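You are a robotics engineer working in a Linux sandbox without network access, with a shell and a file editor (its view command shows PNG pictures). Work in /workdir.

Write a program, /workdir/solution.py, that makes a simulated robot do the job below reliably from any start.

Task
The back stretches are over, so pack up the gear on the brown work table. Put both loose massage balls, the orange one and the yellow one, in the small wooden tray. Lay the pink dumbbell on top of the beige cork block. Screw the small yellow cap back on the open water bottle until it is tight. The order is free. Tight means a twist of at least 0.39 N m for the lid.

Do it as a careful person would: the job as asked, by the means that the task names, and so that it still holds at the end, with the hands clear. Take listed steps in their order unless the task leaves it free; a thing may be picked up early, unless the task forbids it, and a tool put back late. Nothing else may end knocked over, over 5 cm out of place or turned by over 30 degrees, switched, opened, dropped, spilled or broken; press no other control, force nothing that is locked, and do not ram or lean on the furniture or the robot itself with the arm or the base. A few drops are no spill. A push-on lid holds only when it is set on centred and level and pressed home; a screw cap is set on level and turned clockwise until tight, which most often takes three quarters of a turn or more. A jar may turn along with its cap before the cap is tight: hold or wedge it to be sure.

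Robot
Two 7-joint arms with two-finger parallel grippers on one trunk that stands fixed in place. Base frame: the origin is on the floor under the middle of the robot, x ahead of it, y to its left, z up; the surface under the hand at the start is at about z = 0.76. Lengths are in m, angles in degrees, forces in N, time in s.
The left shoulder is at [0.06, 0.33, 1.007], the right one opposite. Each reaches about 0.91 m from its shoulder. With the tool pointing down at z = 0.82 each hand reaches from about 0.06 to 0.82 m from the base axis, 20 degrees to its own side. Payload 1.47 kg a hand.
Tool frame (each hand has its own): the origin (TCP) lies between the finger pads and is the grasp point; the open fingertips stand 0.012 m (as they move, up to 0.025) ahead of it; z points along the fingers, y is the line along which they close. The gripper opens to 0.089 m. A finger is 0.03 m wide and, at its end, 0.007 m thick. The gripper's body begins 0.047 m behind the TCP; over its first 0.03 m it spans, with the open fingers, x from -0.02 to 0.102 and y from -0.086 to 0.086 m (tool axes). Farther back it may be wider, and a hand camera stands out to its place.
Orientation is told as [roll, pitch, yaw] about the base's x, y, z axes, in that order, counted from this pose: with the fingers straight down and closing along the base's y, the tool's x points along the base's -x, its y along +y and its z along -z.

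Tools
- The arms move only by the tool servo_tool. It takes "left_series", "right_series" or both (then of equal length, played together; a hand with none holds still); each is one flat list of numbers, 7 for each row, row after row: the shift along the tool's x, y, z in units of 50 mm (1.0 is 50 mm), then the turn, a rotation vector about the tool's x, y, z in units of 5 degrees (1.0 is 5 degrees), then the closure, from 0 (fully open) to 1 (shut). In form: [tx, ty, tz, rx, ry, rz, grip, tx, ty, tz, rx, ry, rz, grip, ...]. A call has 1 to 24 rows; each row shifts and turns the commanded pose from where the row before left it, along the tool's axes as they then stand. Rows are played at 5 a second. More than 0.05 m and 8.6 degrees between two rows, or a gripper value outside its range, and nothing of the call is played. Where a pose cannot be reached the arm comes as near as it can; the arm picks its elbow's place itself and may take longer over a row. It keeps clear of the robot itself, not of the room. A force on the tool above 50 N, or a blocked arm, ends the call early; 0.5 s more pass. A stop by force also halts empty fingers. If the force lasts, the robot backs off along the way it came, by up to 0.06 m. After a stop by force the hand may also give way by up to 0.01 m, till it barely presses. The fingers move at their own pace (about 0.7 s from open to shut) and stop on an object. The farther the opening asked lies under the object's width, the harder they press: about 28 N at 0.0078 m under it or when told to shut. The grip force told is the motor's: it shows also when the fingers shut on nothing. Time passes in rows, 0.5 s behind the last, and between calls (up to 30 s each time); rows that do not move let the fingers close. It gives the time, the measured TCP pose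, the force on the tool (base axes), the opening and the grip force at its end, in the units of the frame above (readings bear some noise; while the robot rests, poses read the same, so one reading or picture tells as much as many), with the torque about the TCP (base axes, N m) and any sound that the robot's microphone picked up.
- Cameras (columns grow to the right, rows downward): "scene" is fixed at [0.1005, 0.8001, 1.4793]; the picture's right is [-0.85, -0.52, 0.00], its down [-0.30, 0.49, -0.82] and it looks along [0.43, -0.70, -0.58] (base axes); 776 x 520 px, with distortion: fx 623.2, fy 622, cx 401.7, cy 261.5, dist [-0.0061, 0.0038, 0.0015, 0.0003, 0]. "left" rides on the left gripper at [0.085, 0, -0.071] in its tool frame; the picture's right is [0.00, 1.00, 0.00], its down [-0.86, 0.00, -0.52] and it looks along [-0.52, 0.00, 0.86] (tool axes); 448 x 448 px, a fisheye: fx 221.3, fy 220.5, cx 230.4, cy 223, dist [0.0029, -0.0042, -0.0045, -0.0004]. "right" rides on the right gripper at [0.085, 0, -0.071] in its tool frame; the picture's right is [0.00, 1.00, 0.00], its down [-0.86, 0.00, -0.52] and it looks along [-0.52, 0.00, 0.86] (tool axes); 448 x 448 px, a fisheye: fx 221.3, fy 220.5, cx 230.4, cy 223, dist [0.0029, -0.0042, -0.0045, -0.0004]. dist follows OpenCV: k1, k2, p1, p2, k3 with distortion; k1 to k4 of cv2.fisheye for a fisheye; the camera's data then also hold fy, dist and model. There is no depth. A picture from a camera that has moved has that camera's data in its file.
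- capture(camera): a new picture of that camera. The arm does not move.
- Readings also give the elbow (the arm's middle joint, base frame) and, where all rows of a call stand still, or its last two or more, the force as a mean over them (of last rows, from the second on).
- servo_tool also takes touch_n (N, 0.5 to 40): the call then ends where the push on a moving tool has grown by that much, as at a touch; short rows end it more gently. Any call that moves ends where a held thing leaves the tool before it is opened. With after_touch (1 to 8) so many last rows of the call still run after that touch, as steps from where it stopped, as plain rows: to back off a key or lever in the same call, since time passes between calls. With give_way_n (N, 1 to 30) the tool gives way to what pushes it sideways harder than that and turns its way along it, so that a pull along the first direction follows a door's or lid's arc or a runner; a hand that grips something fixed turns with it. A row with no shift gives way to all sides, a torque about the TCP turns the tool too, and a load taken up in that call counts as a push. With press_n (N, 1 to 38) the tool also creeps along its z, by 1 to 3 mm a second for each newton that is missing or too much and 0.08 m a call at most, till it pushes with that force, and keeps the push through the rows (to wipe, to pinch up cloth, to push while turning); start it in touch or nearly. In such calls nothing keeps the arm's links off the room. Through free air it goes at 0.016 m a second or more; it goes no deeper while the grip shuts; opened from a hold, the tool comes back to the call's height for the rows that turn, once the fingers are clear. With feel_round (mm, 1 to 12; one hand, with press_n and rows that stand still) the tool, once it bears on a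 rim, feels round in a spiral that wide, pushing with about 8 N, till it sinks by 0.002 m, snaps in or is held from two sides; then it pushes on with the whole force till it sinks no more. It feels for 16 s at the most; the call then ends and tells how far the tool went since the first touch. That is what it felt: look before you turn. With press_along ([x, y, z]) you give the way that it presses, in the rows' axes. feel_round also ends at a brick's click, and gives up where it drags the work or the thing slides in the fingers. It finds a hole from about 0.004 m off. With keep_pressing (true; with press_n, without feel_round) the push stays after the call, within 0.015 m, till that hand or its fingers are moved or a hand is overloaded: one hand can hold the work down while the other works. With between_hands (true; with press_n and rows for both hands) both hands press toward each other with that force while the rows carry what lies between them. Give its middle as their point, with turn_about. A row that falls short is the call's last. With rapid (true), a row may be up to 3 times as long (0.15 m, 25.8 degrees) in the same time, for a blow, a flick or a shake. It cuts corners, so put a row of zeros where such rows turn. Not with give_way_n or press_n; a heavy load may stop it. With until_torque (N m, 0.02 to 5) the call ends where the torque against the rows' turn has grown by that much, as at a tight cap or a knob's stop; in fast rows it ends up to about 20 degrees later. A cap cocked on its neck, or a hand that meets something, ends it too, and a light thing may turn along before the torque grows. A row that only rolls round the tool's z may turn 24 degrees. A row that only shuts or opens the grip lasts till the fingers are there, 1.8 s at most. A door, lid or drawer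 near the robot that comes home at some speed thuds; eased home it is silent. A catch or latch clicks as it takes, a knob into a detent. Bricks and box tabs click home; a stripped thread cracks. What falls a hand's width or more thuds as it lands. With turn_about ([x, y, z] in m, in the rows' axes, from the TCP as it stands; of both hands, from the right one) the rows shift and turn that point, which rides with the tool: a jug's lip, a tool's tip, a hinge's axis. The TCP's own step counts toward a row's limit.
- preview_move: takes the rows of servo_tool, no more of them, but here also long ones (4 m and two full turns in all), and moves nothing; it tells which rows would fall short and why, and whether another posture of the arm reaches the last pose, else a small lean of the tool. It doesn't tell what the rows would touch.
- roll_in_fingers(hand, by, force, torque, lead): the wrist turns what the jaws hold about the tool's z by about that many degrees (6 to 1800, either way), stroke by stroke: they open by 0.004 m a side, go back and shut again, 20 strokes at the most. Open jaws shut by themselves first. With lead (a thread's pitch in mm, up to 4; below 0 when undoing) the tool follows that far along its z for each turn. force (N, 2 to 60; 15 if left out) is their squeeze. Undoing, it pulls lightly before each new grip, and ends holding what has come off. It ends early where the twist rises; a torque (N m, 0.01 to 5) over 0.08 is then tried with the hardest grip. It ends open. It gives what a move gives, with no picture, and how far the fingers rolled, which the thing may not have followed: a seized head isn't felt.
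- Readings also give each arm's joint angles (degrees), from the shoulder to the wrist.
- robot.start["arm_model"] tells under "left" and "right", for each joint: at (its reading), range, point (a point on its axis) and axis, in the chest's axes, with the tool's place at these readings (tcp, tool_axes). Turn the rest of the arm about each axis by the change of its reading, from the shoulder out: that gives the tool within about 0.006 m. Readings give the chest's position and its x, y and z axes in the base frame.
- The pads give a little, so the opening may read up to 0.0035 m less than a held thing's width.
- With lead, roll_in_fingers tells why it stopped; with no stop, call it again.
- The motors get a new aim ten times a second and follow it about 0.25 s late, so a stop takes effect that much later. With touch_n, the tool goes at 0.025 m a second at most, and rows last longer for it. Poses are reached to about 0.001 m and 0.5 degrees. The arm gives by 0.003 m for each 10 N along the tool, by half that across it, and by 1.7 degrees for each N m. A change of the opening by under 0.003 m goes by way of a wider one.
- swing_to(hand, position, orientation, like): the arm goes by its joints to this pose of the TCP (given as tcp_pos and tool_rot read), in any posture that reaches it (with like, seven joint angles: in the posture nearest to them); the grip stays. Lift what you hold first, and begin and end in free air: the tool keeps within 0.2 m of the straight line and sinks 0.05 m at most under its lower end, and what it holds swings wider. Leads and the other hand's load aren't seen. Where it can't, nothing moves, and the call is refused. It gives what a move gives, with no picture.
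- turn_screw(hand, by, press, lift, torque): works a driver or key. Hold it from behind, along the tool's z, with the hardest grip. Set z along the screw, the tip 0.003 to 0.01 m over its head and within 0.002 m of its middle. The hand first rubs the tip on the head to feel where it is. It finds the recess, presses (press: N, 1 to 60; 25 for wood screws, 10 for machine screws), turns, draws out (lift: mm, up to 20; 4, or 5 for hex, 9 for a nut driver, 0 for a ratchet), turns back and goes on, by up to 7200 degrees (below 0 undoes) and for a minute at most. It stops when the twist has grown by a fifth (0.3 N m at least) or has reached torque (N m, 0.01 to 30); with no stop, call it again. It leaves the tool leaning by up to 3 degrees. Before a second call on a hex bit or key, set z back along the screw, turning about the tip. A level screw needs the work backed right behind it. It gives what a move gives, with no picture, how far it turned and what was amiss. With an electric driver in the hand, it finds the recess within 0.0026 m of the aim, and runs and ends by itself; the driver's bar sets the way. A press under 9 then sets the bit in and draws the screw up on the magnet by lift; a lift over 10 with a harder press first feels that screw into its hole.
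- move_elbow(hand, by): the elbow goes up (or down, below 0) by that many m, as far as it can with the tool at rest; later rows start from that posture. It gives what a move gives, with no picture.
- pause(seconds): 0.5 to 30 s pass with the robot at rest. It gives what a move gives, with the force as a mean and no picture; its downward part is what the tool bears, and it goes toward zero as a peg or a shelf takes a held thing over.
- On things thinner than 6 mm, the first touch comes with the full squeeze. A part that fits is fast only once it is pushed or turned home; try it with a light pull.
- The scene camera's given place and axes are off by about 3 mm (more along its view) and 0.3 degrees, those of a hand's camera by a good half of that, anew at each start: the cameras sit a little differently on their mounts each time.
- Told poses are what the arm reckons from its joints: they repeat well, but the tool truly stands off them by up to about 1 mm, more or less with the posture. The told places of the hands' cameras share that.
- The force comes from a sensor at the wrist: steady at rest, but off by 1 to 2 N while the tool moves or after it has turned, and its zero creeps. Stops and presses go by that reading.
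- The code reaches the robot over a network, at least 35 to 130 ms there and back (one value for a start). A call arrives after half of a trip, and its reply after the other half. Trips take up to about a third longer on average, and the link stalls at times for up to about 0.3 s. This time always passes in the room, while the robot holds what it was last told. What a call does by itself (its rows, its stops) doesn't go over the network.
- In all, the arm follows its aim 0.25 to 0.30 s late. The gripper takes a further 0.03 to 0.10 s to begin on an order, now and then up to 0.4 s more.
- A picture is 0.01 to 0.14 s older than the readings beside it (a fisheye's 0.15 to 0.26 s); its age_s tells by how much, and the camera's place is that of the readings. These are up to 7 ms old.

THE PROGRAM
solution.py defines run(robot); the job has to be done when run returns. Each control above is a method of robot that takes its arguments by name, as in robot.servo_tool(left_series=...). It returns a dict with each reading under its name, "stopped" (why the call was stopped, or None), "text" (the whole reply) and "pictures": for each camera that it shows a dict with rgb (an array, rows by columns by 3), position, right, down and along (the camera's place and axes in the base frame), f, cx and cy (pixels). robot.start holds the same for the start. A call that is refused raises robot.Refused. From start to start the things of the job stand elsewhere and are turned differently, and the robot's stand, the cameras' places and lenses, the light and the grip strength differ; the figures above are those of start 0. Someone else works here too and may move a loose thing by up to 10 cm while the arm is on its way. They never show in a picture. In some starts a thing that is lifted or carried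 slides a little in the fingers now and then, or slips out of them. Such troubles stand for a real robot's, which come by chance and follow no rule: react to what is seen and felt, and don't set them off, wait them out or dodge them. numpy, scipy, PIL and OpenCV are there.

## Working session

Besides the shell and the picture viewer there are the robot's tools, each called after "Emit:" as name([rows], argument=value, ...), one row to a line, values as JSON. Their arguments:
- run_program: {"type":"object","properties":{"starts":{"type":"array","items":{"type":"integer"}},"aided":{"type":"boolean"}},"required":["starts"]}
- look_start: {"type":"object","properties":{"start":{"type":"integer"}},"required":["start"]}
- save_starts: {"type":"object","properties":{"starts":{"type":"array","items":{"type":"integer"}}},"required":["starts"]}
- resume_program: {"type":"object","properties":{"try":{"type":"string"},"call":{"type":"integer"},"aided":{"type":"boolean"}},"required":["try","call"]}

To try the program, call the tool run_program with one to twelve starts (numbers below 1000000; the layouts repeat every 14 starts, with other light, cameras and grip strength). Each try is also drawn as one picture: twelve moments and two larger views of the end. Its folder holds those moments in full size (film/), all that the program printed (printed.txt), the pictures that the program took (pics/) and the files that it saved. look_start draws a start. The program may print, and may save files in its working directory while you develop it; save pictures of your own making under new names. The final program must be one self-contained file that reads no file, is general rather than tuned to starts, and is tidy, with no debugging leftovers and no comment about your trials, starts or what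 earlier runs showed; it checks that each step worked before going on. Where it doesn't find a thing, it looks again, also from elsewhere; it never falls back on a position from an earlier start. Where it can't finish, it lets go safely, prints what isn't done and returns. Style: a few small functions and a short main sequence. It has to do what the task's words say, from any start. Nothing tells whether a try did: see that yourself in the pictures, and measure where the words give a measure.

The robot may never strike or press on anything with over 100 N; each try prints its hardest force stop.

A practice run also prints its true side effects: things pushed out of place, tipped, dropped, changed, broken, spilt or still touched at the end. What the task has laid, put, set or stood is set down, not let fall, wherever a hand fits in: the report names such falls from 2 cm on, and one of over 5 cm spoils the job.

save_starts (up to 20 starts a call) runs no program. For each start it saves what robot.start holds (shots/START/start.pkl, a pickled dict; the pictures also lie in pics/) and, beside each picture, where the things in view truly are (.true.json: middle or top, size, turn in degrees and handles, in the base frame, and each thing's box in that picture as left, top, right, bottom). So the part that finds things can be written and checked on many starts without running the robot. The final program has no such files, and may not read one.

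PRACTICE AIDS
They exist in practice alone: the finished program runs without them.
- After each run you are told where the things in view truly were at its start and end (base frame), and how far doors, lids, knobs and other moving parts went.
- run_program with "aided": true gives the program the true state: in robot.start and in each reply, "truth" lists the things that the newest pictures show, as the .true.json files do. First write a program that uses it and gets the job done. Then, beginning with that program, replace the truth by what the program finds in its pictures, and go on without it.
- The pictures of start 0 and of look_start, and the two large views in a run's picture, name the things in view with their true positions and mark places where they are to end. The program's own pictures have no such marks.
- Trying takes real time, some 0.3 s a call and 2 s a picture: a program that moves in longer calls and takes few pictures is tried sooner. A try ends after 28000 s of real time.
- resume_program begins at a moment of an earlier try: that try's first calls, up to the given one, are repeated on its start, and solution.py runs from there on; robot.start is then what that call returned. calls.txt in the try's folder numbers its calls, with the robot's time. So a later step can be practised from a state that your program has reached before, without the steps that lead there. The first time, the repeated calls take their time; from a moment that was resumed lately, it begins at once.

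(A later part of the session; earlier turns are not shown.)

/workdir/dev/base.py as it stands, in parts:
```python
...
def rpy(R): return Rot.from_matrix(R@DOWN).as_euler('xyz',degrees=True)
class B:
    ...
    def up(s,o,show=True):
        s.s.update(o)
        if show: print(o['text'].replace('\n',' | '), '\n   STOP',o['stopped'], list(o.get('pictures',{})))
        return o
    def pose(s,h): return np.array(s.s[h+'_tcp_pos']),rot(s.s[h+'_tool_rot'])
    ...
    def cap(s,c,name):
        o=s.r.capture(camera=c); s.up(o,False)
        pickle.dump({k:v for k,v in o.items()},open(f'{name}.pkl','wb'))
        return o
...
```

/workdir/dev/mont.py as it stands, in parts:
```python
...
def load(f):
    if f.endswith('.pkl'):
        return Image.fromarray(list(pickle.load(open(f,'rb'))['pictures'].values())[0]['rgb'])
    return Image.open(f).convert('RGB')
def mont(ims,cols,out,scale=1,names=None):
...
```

View /workdir/dev/m.png

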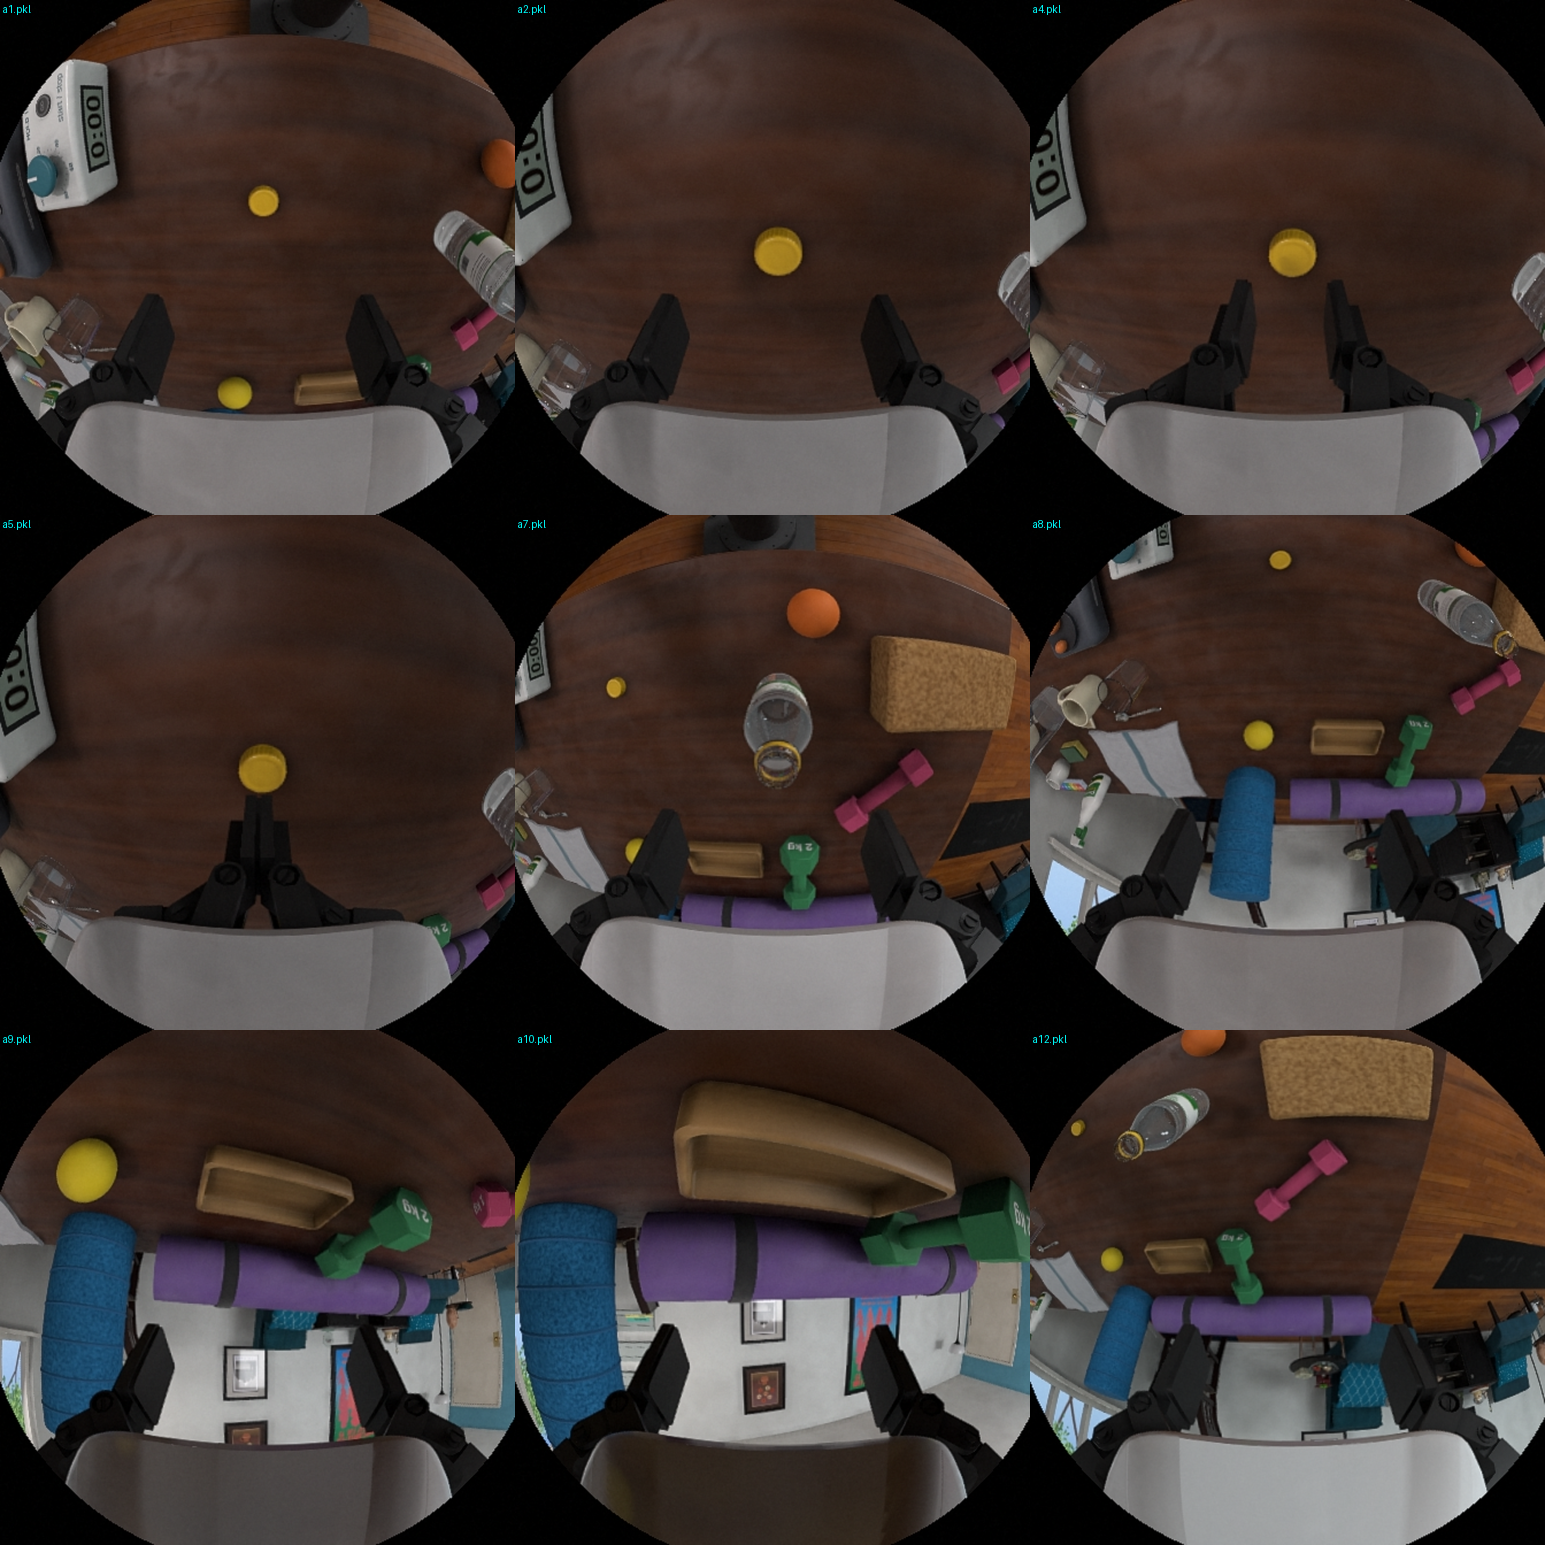

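```bash
cd /workdir; cat > dev/kin0.py <<'E'
import numpy as np, cv2, pickle
from scipy.spatial.transform import Rotation as Rot
def unit(v): return v/np.linalg.norm(v,axis=-1,keepdims=True)
def project(cam,P):
    A=np.array([cam['right'],cam['down'],cam['along']]); c=(np.asarray(P)-cam['position'])@A.T
    k=cam['dist']
    if cam['model']=='fisheye':
        r=np.hypot(c[...,0],c[...,1])+1e-12; th=np.arctan2(r,c[...,2]); t2=th*th
        d=th*(1+t2*(k[0]+t2*(k[1]+t2*(k[2]+t2*k[3]))))/r
        x,y=c[...,0]*d,c[...,1]*d
    else:
        a,b=c[...,0]/c[...,2],c[...,1]/c[...,2]; r2=a*a+b*b; g=1+r2*(k[0]+r2*(k[1]+r2*k[4]))
        x=a*g+2*k[2]*a*b+k[3]*(r2+2*a*a); y=b*g+k[2]*(r2+2*b*b)+2*k[3]*a*b
    return np.stack([cam['f']*x+cam['cx'],cam['fy']*y+cam['cy']],-1)
class Arm:
    def __init__(s,start,h):
        m=start['arm_model'][h]; C=np.array(start['chest axes']).T; c=np.array(start['chest position'])
        s.at=np.radians(m['at']); s.lim=np.radians(m['range']); s.P=np.array(m['point'])@C.T+c; s.A=unit(np.array(m['axis'])@C.T)
        s.tcp=C@m['tcp']+c; s.R=Rot.from_matrix(C@np.array(m['tool_axes']).T).as_matrix()
    def frames(s,q):
        Rs=Rot.from_rotvec(s.A*(q-s.at)[:,None]).as_matrix(); R=np.eye(3); t=np.zeros(3); out=[]
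        for i in range(7):
            t=t+R@(s.P[i]-Rs[i]@s.P[i]); R=R@Rs[i]; out.append((R,t))
        return out
    def fk(s,q):
        F=s.frames(q); R,t=F[-1]; p=R@s.tcp+t
        ax=np.array([f[0]@a for f,a in zip(F,s.A)]); pt=np.array([f[0]@a+f[1] for f,a in zip(F,s.P)])
        return p,R@s.R,np.vstack([np.cross(ax,p-pt).T,ax.T]),pt
    def linkframes(s):
        S,_,U,E,W,_,F=s.P; u=unit(U-S); o=unit(E-U); f=s.A[4]*np.sign(s.A[4]@(W-E)); g=unit((W-E)-((W-E)@f)*f); t=s.R[:,2]; h=unit((F-W)-((F-W)@t)*t)
        return {0:(S,np.array([0,0,1.]),np.cross(s.A[1],[0,0,1.]),s.A[1]),1:(S,u,np.cross(s.A[1],u),s.A[1]),2:(U,u,o,s.A[3]),3:(E,f,g,s.A[3]),4:(W,f,np.cross(s.A[5],f),s.A[5]),5:(W,t,h,s.A[5]),6:(s.tcp,*s.R.T)}
    def spheres(s,q,caps):
        F=s.frames(q); L=s.linkframes(); out=[]
        for l,a,b,r in caps:
            O,*ax=L[l]; ax=np.array(ax); n=int(np.linalg.norm(np.subtract(a,b))/(r*0.7))+2
            for w in np.linspace(0,1,n):
                p=O+(np.array(a)*(1-w)+np.array(b)*w)@ax; out.append([*(F[l][0]@p+F[l][1]),r,l])
        return np.array(out)
E
cat > dev/ov.py <<'E'
import sys; sys.path.insert(0,'dev')
from kin0 import *; from mont import mont
caps=[(0,(-.26,0,0),(0,0,0),.055),(1,(0,0,0),(0,0,.08),.055),(1,(0,0,.08),(.18,0,0),.052),
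(2,(-.11,0,0),(0,.0525,0),.05),(3,(0,0,0),(0,0,.07),.05),(3,(0,0,.07),(.07,.0775,.04),.045),(3,(.07,.0775,.04),(.17,.0775,0),.045),
(4,(-.17,0,0),(0,0,0),.045),(5,(0,0,0),(0,0,.05),.042),(5,(0,0,.05),(0.02,.076,0),.042),(5,(0.02,.076,0),(.13,.076,0),.045),
(6,(0,-.02,-.085),(0,.02,-.085),.04),(6,(.04,0,-.11),(.095,0,-.075),.022)]
cols=[(255,0,0),(0,255,0),(0,0,255),(255,255,0),(255,0,255),(0,255,255),(255,128,0)]
ims=[]
def draw(st,cam,qs):
    im=cam['rgb'].copy()
    for h in qs:
        a=Arm(st,h); S=a.spheres(np.radians(qs[h]),caps)
        for l in range(7):
            m=np.zeros(im.shape[:2],np.uint8)
            for x in S[S[:,4]==l]:
                d=unit(x[:3]-cam['position']); 
                if d@cam['along']<.5: continue
                e=unit(np.cross(d,[0,0,1])); f=np.cross(d,e); t=np.linspace(0,6.28,24)[:,None]
                cv2.fillConvexPoly(m,project(cam,x[:3]+x[3]*(e*np.cos(t)+f*np.sin(t))).astype(np.int32),1)
            cv2.drawContours(im,cv2.findContours(m,cv2.RETR_LIST,cv2.CHAIN_APPROX_NONE)[0],-1,cols[l],1)
    return im
if __name__=='__main__':
  for s in [4,5,6,14]:
    st=pickle.load(open(f'shots/{s}/start.pkl','rb'))
    ims.append(draw(st,st['pictures']['scene'],{h:st[h+'_joint angles'] for h in('left','right')}))
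  mont(ims,2,'dev/m.png')
E
python3 dev/ov.py
```

```text
(no output)
```

View /workdir/dev/m.png

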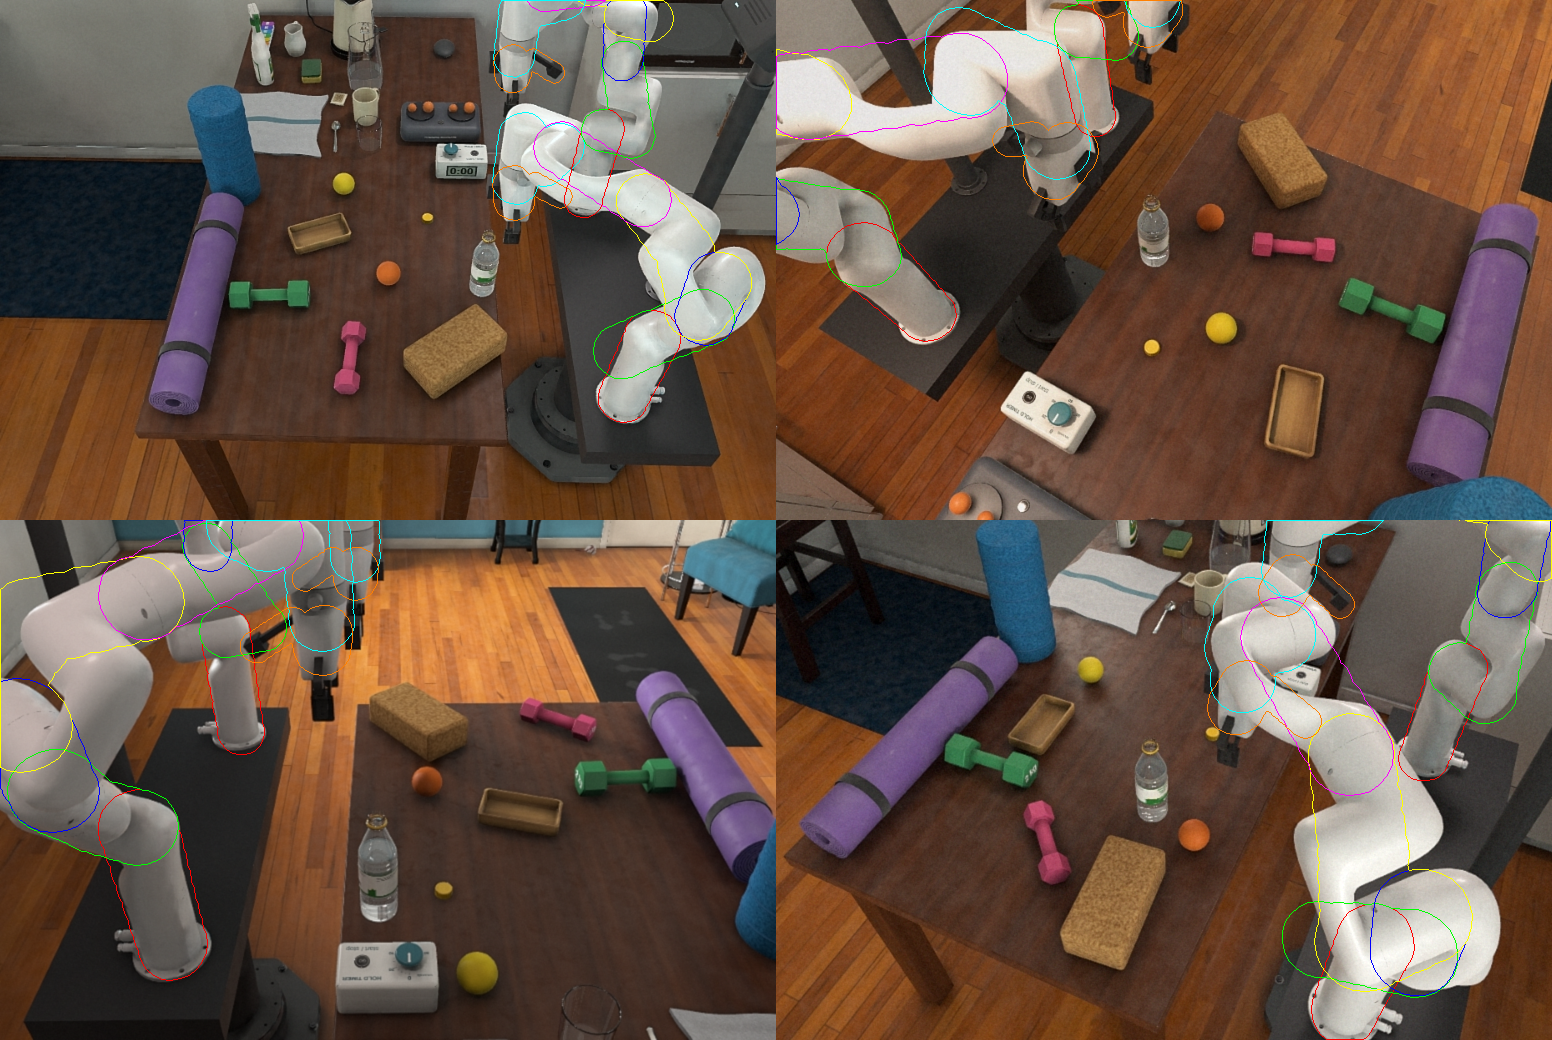

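```bash
cd /workdir; cat dev/base.py dev/kin0.py - > solution.py <<'E'
def run(robot):
    b=B(robot); rng=np.random.default_rng(int(robot.start['pictures']['scene']['position'][0]*1000))
    A={h:Arm(robot.start,h) for h in('left','right')}
    log=[]
    for k in range(12):
        for h,sg in(('left',1),('right',-1)):
            a=A[h]
            for tr in range(100000):
                q=np.radians(rng.uniform([-60,-20,-90,20,-170,-60,-150],[60,70,90,130,170,130,150]))
                p,R,J,pt=a.fk(q)
                if 1.12<p[2]<1.3 and .45<p[0]<.8 and .15<sg*p[1]<.45 and 1.15<pt[4,2]<1.35 and pt[3,2]>1.15 and sg*pt[4,1]>.15 and sg*pt[3,1]>.2: break
            q0=b.s[h+'_joint angles']; t0=b.s['time']
            try:
                o=b.up(robot.swing_to(hand=h,position=p.tolist(),orientation=rpy(R).tolist(),like=np.degrees(q).tolist()),k==0)
                print('swing',h,np.round(np.abs(np.degrees(q)-q0).max()),round(o['time']-t0,1),np.round(np.array(o[h+'_joint angles'])-np.degrees(q),1),np.round(1000*(o[h+'_tcp_pos']-p),1),np.round(1000*(o[h+'_tcp_pos']-a.fk(np.radians(o[h+'_joint angles']))[0]),1),o['stopped'])
            except robot.Refused as e:
                print('refused',h,e, np.round(np.degrees(q)-q0))
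        b.cap('scene',f'c{2*k}'); pickle.dump(b.s,open(f'c{2*k}.pkl','wb'))
        for h in A:
            p,R=b.pose(h); q0=b.s[h+'_joint angles']
            p1=p+rng.uniform([-.1,-.06,-.04],[.03,.06,.08]); R1=Rot.from_rotvec(rng.normal(0,.25,3)).as_matrix()@R
            rows=b.rows(h,p1,R1)
            o=b.up(robot.servo_tool(**{h+'_series':[float(v) for r in rows for v in r]}),False)
            log.append((h,q0,p,R,p1,R1,len(rows),o[h+'_joint angles'],o['text']))
        b.cap('scene',f'c{2*k+1}'); pickle.dump(b.s,open(f'c{2*k+1}.pkl','wb'))
    pickle.dump((log,{k:v for k,v in robot.start.items() if k!='pictures'}),open('log.pkl','wb'))
E
```

```text
(no output)
```

Emit:
run_program(starts=[4,14], aided=true)

```text
start 4: the program ran to its end; ended at 143 s after 72 calls; force stops 0; side effects: none; picture: runs/003_start4/film.png
truly, at the start (base frame, m): massage ball middle [0.622, 0.002, 0.791], turned -136.0 degrees; wooden tray middle [0.818, -0.148, 0.774], turned -158.0 degrees; massage ball middle [0.764, -0.329, 0.791], turned 136.0 degrees; dumbbell middle [0.704, 0.256, 0.785], turned -3.0 degrees; cork block middle [0.454, 0.239, 0.798], turned 38.0 degrees; water bottle middle [0.378, 0.02, 0.866], turned -143.0 degrees
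truly, at the end (base frame, m): massage ball middle [0.622, 0.002, 0.791], turned -136.0 degrees; wooden tray middle [0.818, -0.148, 0.774], turned -158.0 degrees; massage ball middle [0.764, -0.329, 0.791], turned 136.0 degrees; dumbbell middle [0.704, 0.256, 0.785], turned -3.0 degrees; cork block middle [0.454, 0.239, 0.798], turned 38.0 degrees; water bottle middle [0.378, 0.02, 0.866], turned -143.0 degrees; lid middle [0.52, -0.22, 0.766], turned -90.0 degrees
truly, parts that move: timer dial turns from 0 (shut) to 240 (open) degrees: 0 at the start, 0 to 0 on the way, 0 at the end; left massage head turns from 0 (shut) to 360 (open) degrees: -0 at the start, -0 to -0 on the way, -0 at the end; massager power button slides from 0 (shut) to 2 (open) mm: -0 at the start, -0 to -0 on the way, -0 at the end; timer start button slides from 0 (shut) to 2 (open) mm: -0 at the start, -0 to -0 on the way, -0 at the end; right massage head turns from 0 (shut) to 360 (open) degrees: 0 at the start, 0 to 0 on the way, 0 at the end
rip_width: 0.0888 | right_finger_force: 0.0 | right_joint angles: [18.3, 28.0, -10.8, 68.7, -48.9, 71.5, 148.0] | right_elbow: [0.237, -0.282, 1.241] | chest position: [-0.0, -0.0001, 1.0071] | chest axes: [[1.0, 0.0, 0.0], [0.0, 1.0, 0.0], [0.0, 0.0, 1.0]] 
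   STOP None []
swing right 286.0 6.3 [ 0.2  0.2 -0.5 -0.4  0.5  0.1 -0.3] [ 0.4 -0.2 -0.1] [ 0.2  0.5 -0.2] None
swing left 156.0 3.9 [-1.4 -1.8  3.  -0.3 -0.9 -1.6 -1.2] [ 0.  -0.2 -0.4] [-0.2  0.9  0.1] None
swing right 136.0 3.5 [-6.2  1.7  4.8 -0.3  1.4  1.9 -0.2] [0.2 0.2 0.1] [0.1 0.2 0.3] None
swing left 279.0 6.4 [ 0.9  0.1 -0.7  0.   0.5  0.3 -0.6] [ 0.3  0.2 -0.4] [-0.1  0.4  0.5] None
swing right 124.0 4.3 [  9.3  30.3  20.5 -10.8  15.6 -22.5 -48.4] [-0.4  0.2 -0.5] [-0.5  1.1  0.1] None
swing left 176.0 4.3 [-2.9  0.   2.9  0.1  0.1 -0.1 -0.2] [-0.  -0.  -0.4] [-0.4 -0.6  0.1] None
swing right 160.0 4.0 [-10.9  -0.5  11.1   0.1  -0.4  -0.4   0.2] [-0.5 -0.5  0.3] [0.3 0.6 0.7] None
swing left 88.0 2.9 [-3.1  0.2  3.1 -0.3 -3.3 -0.   2.9] [ 0.8 -0.5 -0. ] [-0.1 -0.3 -0.9] None
swing right 153.0 3.8 [ 3.3  0.1 -3.6 -0.1  0.3  0.5 -0.2] [ 0.   0.1 -0.1] [-0.   0.5  0.2] None
swing left 212.0 6.0 [-2.8 -0.4  3.7 -0.4 -1.7  0.7  0.9] [-0.3  0.3  0.4] [-0.3  0.2  0.4] None
swing right 82.0 2.3 [-0.3  0.1 -0.6 -0.3 -3.8  0.2  3.4] [ 0.2 -0.4 -0.2] [0.1 0.7 0.1] None
swing left 127.0 4.1 [ 1.   0.2 -1.   0.2  0.5  0.1 -0.2] [-0.2 -0.8  0.4] [-0.1  0.9 -0.6] None
swing right 224.0 5.2 [-0.2  0.1  0.2  0.   0.1 -0.2 -0.1] [-0.3  0.3 -0.2] [-0.1  1.3 -0.2] None
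swing left 187.0 4.5 [ 2.3 -0.6 -2.   0.2 -0.4 -0.7 -0.1] [-0.5 -0.2 -0.3] [-0.1  0.   0.4] None
swing right 182.0 4.4 [-0.8  0.1  0.7 -0.1 -0.4  0.2  0.1] [-0.  -0.6  0.2] [-0.3  1.1  0.1] None
swing left 221.0 5.0 [ 1.9 -3.5 -3.4  1.6 -5.5  2.1  9. ] [-0.1  0.2  0.1] [0.2 0.6 0.3] None
swing right 170.0 4.9 [-5.5 -0.9  5.9  0.2  0.2  0.4 -1. ] [-0.2  0.3  0.1] [0.4 0.3 0.2] None
swing left 205.0 5.6 [ 0.7 -0.2 -0.9  0.4  0.8  0.  -0.7] [-0.   0.2 -0.4] [-0.4  0.2 -0.1] None
swing right 161.0 4.0 [ 0.9  0.  -1.1 -0.2  0.7 -0.1 -0.2] [0.3 0.3 1. ] [-0.1  0.3  0. ] None
swing left 150.0 3.8 [-4.2 -0.4  4.4  0.1 -0.3  0.2 -0.1] [-0.5  0.1  0.1] [ 0.1 -0.   0. ] None
swing right 133.0 3.4 [ 4.2 -0.3 -4.7 -0.1  0.6  0.7  0.3] [ 0.5 -0.8  0.5] [0.1 0.2 0.5] None
swing left 163.0 4.8 [ 2.3  0.8 -1.8  0.1 -0.8 -0.8  0.1] [ 0.4 -0.2  0.5] [0.2 0.5 0.2] None
swing right 191.0 4.5 [ 1.1 -1.2 -3.4 -0.8  2.5  1.  -1. ] [0.  0.2 0.4] [-0.1  0.2 -0.4] None

start 14: the program ran to its end; ended at 124 s after 72 calls; force stops 0; side effects: none; picture: runs/003_start14/film.png
truly, at the start (base frame, m): massage ball middle [0.437, 0.127, 0.791], turned 27.0 degrees; wooden tray middle [0.89, -0.028, 0.774], turned -89.0 degrees; massage ball middle [0.869, -0.224, 0.791], turned 93.0 degrees; dumbbell middle [0.701, 0.261, 0.785], turned 45.0 degrees; cork block middle [0.508, 0.328, 0.798], turned 95.0 degrees; water bottle middle [0.55, 0.086, 0.866], turned -107.0 degrees; lid middle [0.52, -0.17, 0.766], turned -90.0 degrees; timer dial middle [0.453, -0.378, 0.843], turned to 0.0 degrees (shut 0.0, open 240.0); timer start button middle [0.383, -0.378, 0.83], slid to -0.0 (shut 0.0, open 0.002)
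truly, at the end (base frame, m): massage ball middle [0.437, 0.127, 0.791], turned 27.0 degrees; wooden tray middle [0.89, -0.028, 0.774], turned -89.0 degrees; massage ball middle [0.869, -0.224, 0.791], turned 93.0 degrees; dumbbell middle [0.701, 0.261, 0.785], turned 45.0 degrees; cork block middle [0.508, 0.328, 0.798], turned 95.0 degrees; water bottle middle [0.55, 0.086, 0.866], turned -107.0 degrees
truly, parts that move: timer dial turns from 0 (shut) to 240 (open) degrees: 0 at the start, 0 to 0 on the way, 0 at the end; timer start button slides from 0 (shut) to 2 (open) mm: -0 at the start, -0 to -0 on the way, -0 at the end; massager power button slides from 0 (shut) to 2 (open) mm: -0 at the start, -0 to -0 on the way, -0 at the end; left massage head turns from 0 (shut) to 360 (open) degrees: -0 at the start, -0 to -0 on the way, -0 at the end; right massage head turns from 0 (shut) to 360 (open) degrees: 0 at the start, 0 to 0 on the way, 0 at the end
0.02, 0.08] | right_grip_width: 0.0888 | right_finger_force: 0.0 | right_joint angles: [38.4, 16.0, -38.5, 98.0, -41.5, 9.5, -31.3] | right_elbow: [0.1751, -0.2809, 1.2769] | chest position: [-0.0, 0.0001, 1.0071] | chest axes: [[1.0, 0.0, 0.0], [0.0, 1.0, 0.0], [0.0, 0.0, 1.0]] 
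   STOP None []
swing right 111.0 3.0 [ 0.2 -0.1 -0.2  0.2  0.3  0.  -0.2] [-0.4 -0.  -0.3] [0.2 0.1 0.5] None
swing left 281.0 6.3 [-1.6 -0.4  1.2 -0.   0.5  0.6 -0.6] [0.2 0.1 0.6] [-0.1  0.  -0.3] None
refused right it found no way there; nothing moved [-98.   0. 109.  22. -35.  86.  86.]
swing left 215.0 5.1 [ 1.5  0.  -1.7 -0.1  0.8  0.2 -0.5] [ 0.3  0.1 -0.2] [ 0.1  0.4 -0. ] None
swing right 70.0 2.2 [ 0.5 -0.6 -1.3  0.5  0.7 -0.2 -0.2] [-0.2 -0.1  0.4] [ 0.1 -0.7 -0. ] None
swing left 128.0 3.4 [ 0.7 -0.4 -1.4  0.1  0.6  0.3 -0.4] [-0.2  0.1 -0.4] [-0.  -0.2  0. ] None
refused right it found no way there; nothing moved [ -33.   12.   36.   32.   45.  -31. -136.]
swing left 133.0 3.5 [-6.2  0.   5.9 -0.  -0.4 -0.2  0.8] [ 0.1 -0.2 -0.2] [ 0.  -0.8 -0.7] None
swing right 105.0 3.6 [-1.   0.5  1.4 -0.2 -0.6 -0.4  0. ] [-0.2  0.4  0.2] [-0.2  0.3 -0.7] None
refused left it found no way there; nothing moved [ -9.  35.  21. -23. 225.  55.  10.]
swing right 205.0 4.9 [ 0.2 -0.1 -0.1 -0.1 -0.3  0.2  0.5] [0.1 0.1 0.5] [ 0.2 -0.2  0.2] None
swing left 126.0 3.3 [-1.1 -0.   2.8 -0.8 -2.1 -0.4  0.7] [-0.1 -0.  -0.2] [ 0.1  0.8 -0.2] None
swing right 138.0 3.5 [ 0.9 -0.  -0.9  0.  -0.4 -0.   0.3] [0.1 0.1 0.6] [0.2 0.5 0.5] None
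swing left 223.0 6.0 [ 1.9  0.4 -2.1  0.1  0.3  0.4  0.4] [-0.2  0.2  0.5] [-0.1  0.1  0.2] None
swing right 214.0 5.0 [-2.1 -0.1  2.3 -0.   0.1 -0.3 -0.7] [ 0.1  0.1 -0.5] [-0.1  0.6  0.3] None
swing left 176.0 4.2 [ 4.8  1.2 -2.   0.6 -9.7 -0.6  9.5] [0.4 0.1 0.5] [ 0.  -0.1 -0.1] None
swing right 269.0 6.0 [-0.3 -1.3 -0.7  0.3  0.2  1.3  0.7] [-0.1 -0.1 -0.3] [ 0.1  0.1 -0.5] None
swing left 131.0 3.4 [-0.9 -1.6  6.7 -0.7 -6.1 -2.  -0. ] [ 0.1 -0.6  0.5] [-0.2 -0.   0. ] None
swing right 70.0 2.1 [ 0.4  0.6  0.7 -0.5  3.3 -0.5 -3.7] [-0.1  0.5  0.1] [-0.3  0.1 -0.4] None
swing left 239.0 5.5 [ 17.5   0.3 -17.2  -0.1  -0.2  -0.2  -0. ] [-0.1  0.1 -0.2] [ 0.   0.7 -1. ] None
swing right 142.0 3.5 [ 1.6  0.1 -1.4  0.   0.  -0.  -0.3] [-0.1  0.1  0. ] [-0.2 -0.6  0.3] None
swing left 240.0 5.6 [-3.3  1.   5.6  0.9 -7.1 -0.9  6. ] [0.3 0.1 0. ] [ 0.   0.4 -0.1] None
swing right 89.0 2.6 [-2.7  0.1  2.6  0.2  0.5 -0.1 -0.5] [-0.1  0.5  0.2] [-0.1 -0.  -0. ] None
```

```bash
cd /workdir; cat > dev/null.py <<'E'
import sys; sys.path.insert(0,'dev')
from kin0 import *
np.set_printoptions(suppress=True,linewidth=200,precision=0)
def ik(a,q,p,R,W=np.ones(7)):
    q=q.copy()
    for i in range(30):
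        p0,R0,J,_=a.fk(q); e=np.r_[p-p0,Rot.from_matrix(R@R0.T).as_rotvec()]
        if np.abs(e).max()<1e-5: break
        q+=W*(J.T@np.linalg.solve(J*W@J.T+1e-4*np.eye(6),e))
    return q
for s in (4,14):
    log,st=pickle.load(open(f'runs/003_start{s}/log.pkl','rb'))
    for h,q0,p,R,p1,R1,n,q1,txt in log:
        a=Arm(st,h); q=np.radians(q0); rv=Rot.from_matrix(R1@R.T).as_rotvec()
        for w in np.linspace(0,1,2*n+1)[1:]: q=ik(a,q,p+(p1-p)*w,Rot.from_rotvec(rv*w).as_matrix()@R)
        e=a.fk(np.radians(q1))[3][3]-a.fk(q)[3][3]
        print(h[0],n,np.array(q0),np.array(q1)-q0,'dev',np.array(q1)-np.degrees(q),'elb',e*1000,'OUT' if 'out of reach' in txt else '')
E
python3 dev/null.py
cat > dev/carve.py <<'E'
import sys; sys.path.insert(0,'dev')
from kin0 import *; from mont import mont
views=[]
for s in (4,14):
    _,st=pickle.load(open(f'runs/003_start{s}/log.pkl','rb'))
    for k in range(24):
        o=pickle.load(open(f'runs/003_start{s}/c{k}.pkl','rb')); cam=o['pictures']['scene']; views.append([st,o,cam])
    ims=np.array([cv2.GaussianBlur(v[2]['rgb'],(3,3),0) for v in views[-24:]]).astype(float)
    hsv=[cv2.cvtColor(i.astype(np.uint8),cv2.COLOR_RGB2HSV) for i in ims]
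    for v,h in zip(views[-24:],hsv): v.append((h[...,1]>62)&(h[...,2]>45))
g=np.arange(-.25,.25,.005); X=np.stack(np.meshgrid(g,g,g,indexing='ij'),-1).reshape(-1,3)
ims=[]
for l in range(1,7):
    cnt=np.zeros(len(X),int); 
    for st,o,cam,bg in views:
        for h in('left','right'):
            a=Arm(st,h); R,t=a.frames(np.radians(o[h+'_joint angles']))[l]; O,*ax=a.linkframes()[l]
            i=np.nonzero(cnt<3)[0]
            uv=np.round(project(cam,(O+X[i]@np.array(ax))@R.T+t)).astype(int)
            ok=(uv[:,0]>=0)&(uv[:,0]<776)&(uv[:,1]>=0)&(uv[:,1]<520)
            cnt[i[ok]]+=bg[uv[ok,1],uv[ok,0]]
    V=(cnt<3).reshape(100,100,100); np.save(f'dev/link{l}.npy',V)
E
python3 dev/carve.py
cat > dev/showcarve.py <<'E'
import sys; sys.path.insert(0,'dev')
from kin0 import *; from mont import mont
from ov import caps
ims=[];names=[]
for ax,(i,j) in((2,(0,1)),(1,(0,2)),(0,(1,2))):
  for l in range(1,7):
    V=np.load(f'dev/link{l}.npy').sum(ax); im=cv2.resize(np.where(V>0,np.minimum(60+V*8,255),0).astype(np.uint8).T,(250,250),interpolation=cv2.INTER_NEAREST); im=np.dstack([im]*3)
    for k in range(0,250,25): im[k,::3]=im[::3,k]=(0,110,0)
    im[125]=im[:,125]=(0,200,0)
    for c in caps:
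        if c[0]==l:
            for w in (0,.5,1):
                p=np.array(c[1])*(1-w)+np.array(c[2])*w; cv2.circle(im,(int(125+p[i]*500),int(125+p[j]*500)),int(c[3]*500),(255,0,0))
    ims.append(im); names.append(f'link{l} right={i} down={j}')
mont(ims,6,'dev/m.png',1,names)
E
python3 dev/showcarve.py
```

```text
l 4 [ 41.  24. -36.  97.  83. -40. -86.] [-19.  19.  16. -64.  41. -29. -40.] dev [-1.  1.  2. -2. -1. -1. -1.] elb [ 3.  1. -4.] 
r 4 [ 18.  28. -11.  69. -49.  71. 148.] [-10. -28.  -5.  46. -14. -51.   5.] dev [-0.  0. -0.  0. -1. -0.  0.] elb [ 0. -0. -0.] 
l 3 [ 52.  25. -71.  89. 112.  15.  30.] [  4.   3.  -9.  -2.  33.  -2. -12.] dev [-0. -0.  0. -0. -0. -0.  0.] elb [-0.  1.  0.] 
r 3 [ 36.  -7. -57. 105.  75.  58.  82.] [ -7. -24.  17.  12. -14. -11.  17.] dev [ 1. -0. -0.  0. -1. -1.  0.] elb [-1. -3. -1.] 
l 4 [ -13.   -6.   16.  110. -134.   30.  135.] [ -1.  -1.   2.   1.  36.   8. -42.] dev [ 0. -0. -0.  0. -1. -1.  1.] elb [-1.  0.  0.] 
r 2 [-43.  43. 104.  96.  58. -47.  98.] [ 15.  -6.  -8.  -2.   0. -18.  11.] dev [-1. -0. -0.  0. -0.  0.  0.] elb [-1. -1.  0.] 
l 4 [-29.  -0.  13. 104.  79.  80. 126.] [ -4.  -4.  -6.   9.  -2.  15. -34.] dev [ 1. -0. -0.  0.  0. -0.  1.] elb [-1. -0.  0.] 
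r 4 [ 32.   1. -52. 110.  88.  66.  95.] [-12.   8.  -5.   9.  19.  33. -29.] dev [-1. -0.  1.  0. -0. -1. -0.] elb [-2. -1.  0.] 
l 3 [ -2.  12.   9. 100.  -8.   7.  20.] [ 50.   4. -64.   7. -26. -17.  46.] dev [  2.  -0.   0.   2.  14.  -0. -14.] elb [-2. -2.  0.] 
r 2 [-41.   2.  23.  96.  83.  51. -87.] [ -3.   6.  -3. -13. -14.  18.  14.] dev [ 0. -0. -0.  0. -0. -1.  0.] elb [-1.  2.  1.] 
l 4 [  44.   18.  -35.   77.  -20.   57. -144.] [  0. -30.  -0.  32.  -6. -23.  10.] dev [-1.  1.  1. -0.  1. -0. -0.] elb [ 1. -3.  0.] 
r 2 [ -56.   -8.   45.  129.  -13.  -13. -118.] [-31. -22.  33.  -7.  10.  10.   8.] dev [ 0.  1. -1.  0. -5. -0.  4.] elb [-0. -4.  2.] 
l 3 [ 36.  24. -64.  92. 101.  56. -61.] [ 24. -21.  -4.  14. -11. -25. -24.] dev [-2. -0.  2. -0. -0.  0.  0.] elb [0. 1. 0.] 
r 4 [-57.  47.  82.  91. 130.  26. 114.] [ -5.   2.   4.   7. -12.  19.  -8.] dev [-0. -0.  0.  0.  0.  0. -0.] elb [-1. -0.  1.] 
l 4 [ 29.  -5. -54. 126.  97.  96. 102.] [ -5.   1.  -3. -18. -22.   9.   3.] dev [-1.  0.  0.  0.  0.  0. -0.] elb [ 0. -0.  0.] 
r 4 [ -3.  13.   8.  91.  98.  33. -76.] [ 24.  -5. -15.  -2. -87. -12.  91.] dev [-0. -0.  0.  0. -0. -1.  0.] elb [-1. -0.  0.] 
l 3 [ -54.   20.   71.   94.  147.    8. -107.] [ 12.  30.  32. -40. -21. -55. -12.] dev [ 0. -2. -3. -1.  3.  0. -1.] elb [-1. -4.  4.] 
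r 7 [  53.    5.  -50.  116. -159.   50.    4.] [ 11.  46. -42.   8. -14.  44.  37.] dev [ 21.  41. -32.   1.  29.   6.  33.] elb [ 61. 163. -99.] 
l 5 [ -22.   21.    6.   82.  -78.  -37. -145.] [ -3.  35.  -0. -55.  -6. -20.   4.] dev [ 21.  26. -29. -69.  -9.  -1.  53.] elb [ 100.    3. -112.] OUT
r 3 [ -16.   16.   16.   83.  -69.   25. -120.] [ -4. -12.   6.  14.  26.   7. -18.] dev [ 0. -0. -0.  0.  0. -0. -0.] elb [-1.  0.  0.] 
l 1 [ 49.   3. -39. 101. -82.  64.   8.] [ 3.  7. -4. -3.  5. -1.  6.] dev [ 4.  0. -4.  0.  0. -1.  0.] elb [-2. -2.  0.] 
r 3 [ -50.   11.   20.  109.   91.   72. -115.] [ -1.  16.   0. -24. -20.  14.  19.] dev [-2.  0.  2.  0. -1. -1.  0.] elb [-3. -2.  0.] 
l 2 [-36. -11.  59. 117.  85. -50. 101.] [ -4.   6.  -2.  17. -36. -10.  29.] dev [ 0. -0. -0.  0.  0.  0. -0.] elb [-0. -0.  0.] 
r 4 [-30.  54.  64.  49.  24. 106.  93.] [ 13.  11.   2. -23.  -2.  10.   9.] dev [  5. -18. -43. -20.  22.   9. -17.] elb [-10.  29.  52.] OUT
l 2 [  32.    9.  -43.   97. -168.   -0.   46.] [-124.   15.  127.    7.   11.    1.  -48.] dev [-100.   23.  100.   -5.   69.   -7.  -92.] elb [-10. 118. -26.] 
r 4 [ 38.  16. -38.  98. -41.  10. -31.] [ 14. -22.  -4.  10. -20.  20.  35.] dev [-1. -0.  1.  0. -0. -0.  0.] elb [-1.  0.  0.] 
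l 3 [ -14.  -12.   27.  115.  124.  -56. -148.] [ 19. -21. -22.  16.  12.  15. -23.] dev [ 5.  0. -2.  1. -5. -2.  5.] elb [ 1. 13.  1.] 
r 3 [ 52.  -6. -42. 108. -62.  30.   3.] [  0.   8.  -1. -16.  20.  25. -24.] dev [-1.  0.  1. -1.  1.  0. -0.] elb [ 1.  1. -0.] 
l 2 [ 4. 19.  3. 88. 49. 37. 43.] [  8.   3.  -7.   0. -15. -11.  14.] dev [-0.  0.  0. -0. -0.  0.  0.] elb [ 0.  0. -0.] 
r 3 [-17.  37.  22.  46.  29. 116.  41.] [ -5. -12.  -2.   6.  -1.   3.  -2.] dev [-0. -0. -0.  0.  0. -0. -0.] elb [-1.  0.  1.] 
l 4 [-57.  32.  37.  78.  44. 119. -71.] [-15. -44.  -8.  34.  15.  -2.  -8.] dev [ 1.  0. -1. -0. -0. -0.  0.] elb [-1.  0.  0.] 
r 3 [-22.  25.  20.  51.  28. 119.  40.] [ -9. -38.  -6.  52.  15. -23.  -6.] dev [ 0.  0. -0. -0. -0.  0.  0.] elb [ 1. -1.  0.] 
l 3 [ -6.  -2.   3. 104. -56.   9.  55.] [ -2. -16.  -1.  18. -35.  -4.  49.] dev [ 7.  0. -5. -0. -2.  2.  1.] elb [-2.  9.  0.] 
r 3 [-56.  12.  68.  94. 130.  -6. 139.] [ 10.  25.  16. -22. -13. -33. -23.] dev [ 0. -1. -1.  0.  1.  1.  0.] elb [-2.  2.  2.] 
l 3 [ -8. -18.   2. 121. -90.   4. 103.] [ 51.  -9. -40. -10.  64.  25. -87.] dev [ 3. -1. -2. -1. -3.  1.  2.] elb [ 2.  8. -2.] 
r 3 [ -5. -16.  -9. 122. -88. -38.  61.] [ -0.  -7.  -8.  17.  16. -22. -16.] dev [ 0. -0. -0.  0. -0.  0. -0.] elb [-0. -0. -0.] 
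l 3 [  -3.   44.  -31.   38.   71.  103. -109.] [-10.   9.   6. -18.   6.   6.   6.] dev [  31.   -7. -104.  -19.   73.   11.  -11.] elb [ 29. -63.   0.] OUT
r 5 [ -8. -13.   6. 120. -37.  29. -93.] [ -5.   1.  21.   1. -25.  28.  54.] dev [ 1. -0. -1.  0.  0. -0. -0.] elb [-1. -1.  0.] 
l 2 [ 59.   8. -66. 107. 127.  38. 120.] [  1. -25.   3.  15.  -2.  -5.  -8.] dev [ 0.  0. -0. -0. -0.  0.  0.] elb [ 0. -0.  0.] 
r 4 [  25.   15.  -20.   98.  152.   35. -140.] [ 24.   0. -22.   5.  24.   5.  -8.] dev [ 16.   4. -23.  -3. -21.  -8.  17.] elb [ 4. 19. -5.] OUT
l 2 [-33. -12.  49. 106. 155. -19. -54.] [ 17.   6. -21. -11.  14. -17. -22.] dev [ 0. -0. -0.  0. -0.  0.  0.] elb [-0. -0.  0.] 
r 3 [-55.  18.  85. 107.  76. -31. 121.] [ 39.  19. -15. -48.  21. -31. -60.] dev [ 0.  0.  0. -0. -0. -0.  0.] elb [ 0.  0. -0.] 
l 3 [ 10.  52. -72.  34.  92.  93. -72.] [ 20.  -7.  -6.  26.  -7.   8. -20.] dev [ 0.  1. -2. -0.  1.  1.  0.] elb [ 1. -2. -2.] 
r 5 [-56.  20.  84. 107.  31. -14.  82.] [ 16. -15. -32. -16. -38.  42.  25.] dev [ 3. -0. -3. -0. -0.  0.  0.] elb [ 0.  1. -0.] 
l 6 [-34.  -1.  32. 114. 114.  58. 148.] [-18.  14.  14. -12. -16.  19.  28.] dev [-14.  -4.  17.   6.  -1. -12. -10.] elb [-25.  -2.  10.] OUT
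r 4 [ -25.   -9.   13.  108. -149.    5.  107.] [ -5. -18.  18.  10.  89.  34. -88.] dev [ 5.  2. -3. -0. -3.  2.  2.] elb [ -1. -14.   4.] 
l 3 [-41.  15.  58.  85. 136. -22. -59.] [ 33.   3. -12. -19. -19. -38.  15.] dev [ 2. -1. -3.  0.  2.  1. -1.] elb [-3. -3.  1.] 
r 5 [ 24.  -7. -38. 110. -86. -40. 108.] [-109.  -22.   90.  -18.  -32.  -18.   67.] dev [-74. -20.  37.   6.  56. -15. -39.] elb [ 27. 106. -26.] 
```

View /workdir/dev/m.png

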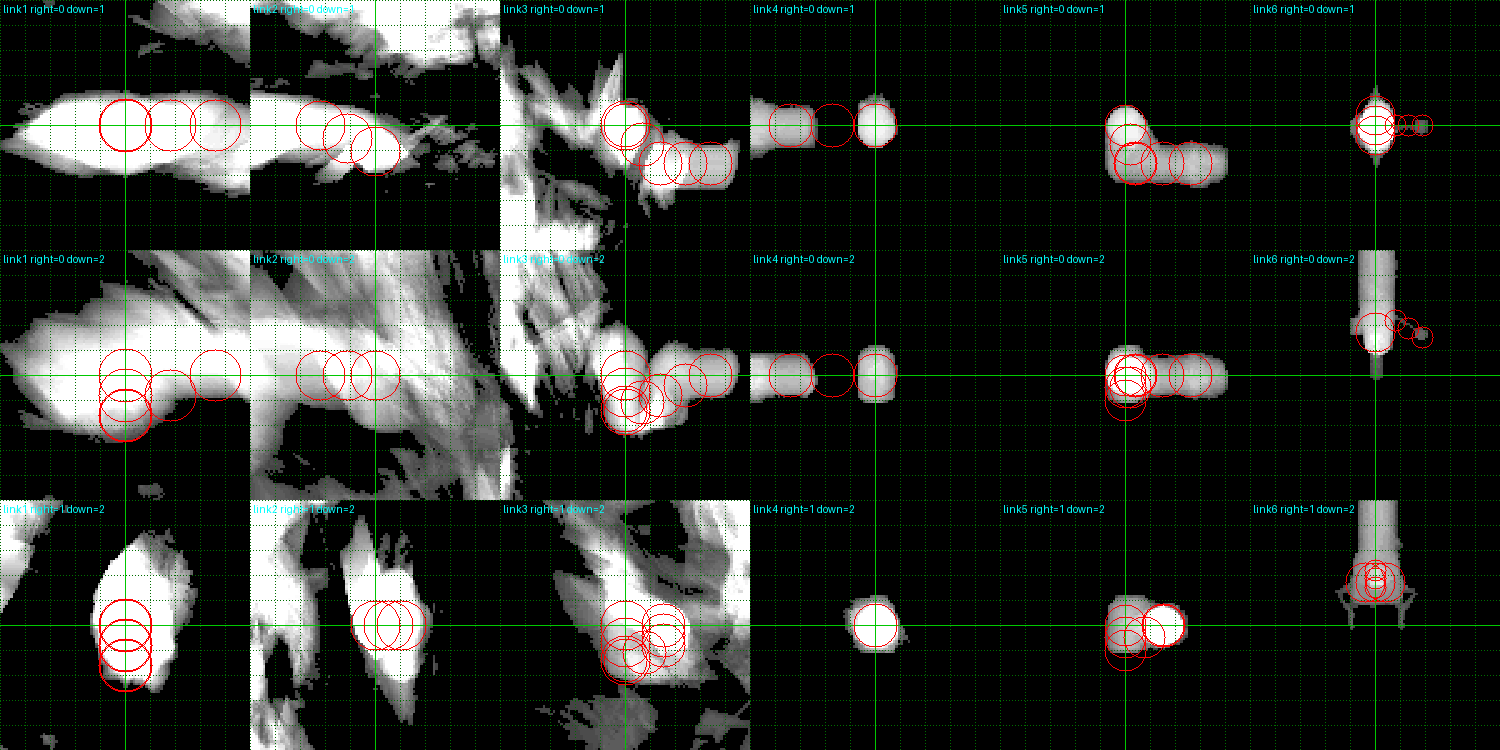

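```bash
cd /workdir; python3 - <<'E'
s=open('dev/kin0.py').read()
s=s.replace("m=start['arm_model'][h];","s.sg=1 if h=='right' else -1; m=start['arm_model'][h];")
s=s.replace(",s.A[1]),",",s.sg*s.A[1]),").replace(",s.A[3]),",",s.sg*s.A[3]),").replace(",s.A[5]),",",s.sg*s.A[5]),")
open('dev/kin0.py','w').write(s)
s=open('dev/ov.py').read()
s=s.replace("(4,(-.17,0,0),(0,0,0),.045),(5,(0,0,0),(0,0,.05),.042),(5,(0,0,.05),(0.02,.076,0),.042)","(4,(-.17,0,0),(0,0,-.05),.047),(5,(0,0,0.02),(0.0,.076,0),.048)")
open('dev/ov.py','w').write(s)
E
python3 dev/carve.py; python3 dev/showcarve.py; python3 - <<'E'
import numpy as np
V=np.load('/workdir/dev/link6.npy'); g=np.arange(-250,250,5)
for k in range(10,56):
    i,j=np.nonzero(V[:,:,k])
    if len(i): 
        xs=g[np.unique(i)]
        print(g[k],'x',xs.min(),xs[xs<42].max(),'cam',(xs[xs>=42].min(),xs.max(),g[j[g[i]>=42]].max()) if xs.max()>=42 else '','y',g[j].min(),g[j].max())
E
```

```text
-200 x -35 40 cam  y -35 40
-195 x -35 35 cam  y -35 40
-190 x -35 35 cam  y -35 40
-185 x -35 35 cam  y -35 40
-180 x -35 35 cam  y -35 40
-175 x -35 35 cam  y -35 45
-170 x -35 35 cam  y -35 45
-165 x -35 35 cam  y -35 50
-160 x -35 35 cam  y -35 50
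-155 x -35 35 cam  y -35 45
-150 x -35 35 cam  y -35 40
-145 x -35 35 cam  y -40 45
-140 x -35 35 cam  y -40 45
-135 x -30 35 cam  y -45 40
-130 x -35 35 cam  y -45 45
-125 x -35 35 cam  y -45 45
-120 x -40 40 cam  y -45 45
-115 x -50 40 cam (np.int64(45), np.int64(50), np.int64(5)) y -45 45
-110 x -50 35 cam (np.int64(50), np.int64(55), np.int64(5)) y -45 45
-105 x -50 35 cam (np.int64(55), np.int64(65), np.int64(5)) y -45 45
-100 x -50 30 cam (np.int64(70), np.int64(70), np.int64(5)) y -50 50
-95 x -50 35 cam (np.int64(75), np.int64(90), np.int64(5)) y -50 50
-90 x -50 30 cam (np.int64(80), np.int64(100), np.int64(10)) y -50 55
-85 x -50 30 cam (np.int64(80), np.int64(100), np.int64(15)) y -55 55
-80 x -25 30 cam (np.int64(80), np.int64(100), np.int64(10)) y -65 60
-75 x -25 30 cam (np.int64(85), np.int64(95), np.int64(10)) y -70 75
-70 x -25 30 cam  y -80 75
-65 x -25 30 cam  y -75 80
-60 x -20 30 cam  y -75 75
-55 x -20 30 cam  y -70 70
-50 x -15 20 cam  y -70 70
-45 x -10 15 cam  y -65 65
-40 x -10 10 cam  y -65 65
-35 x -10 10 cam  y -60 60
-30 x -10 10 cam  y -55 55
-25 x -10 10 cam  y -55 55
-20 x -10 10 cam  y -55 55
-15 x -10 10 cam  y -55 55
-10 x -10 10 cam  y -55 50
-5 x -10 10 cam  y -55 55
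0 x -10 10 cam  y -50 55
5 x -5 5 cam  y -50 50
```

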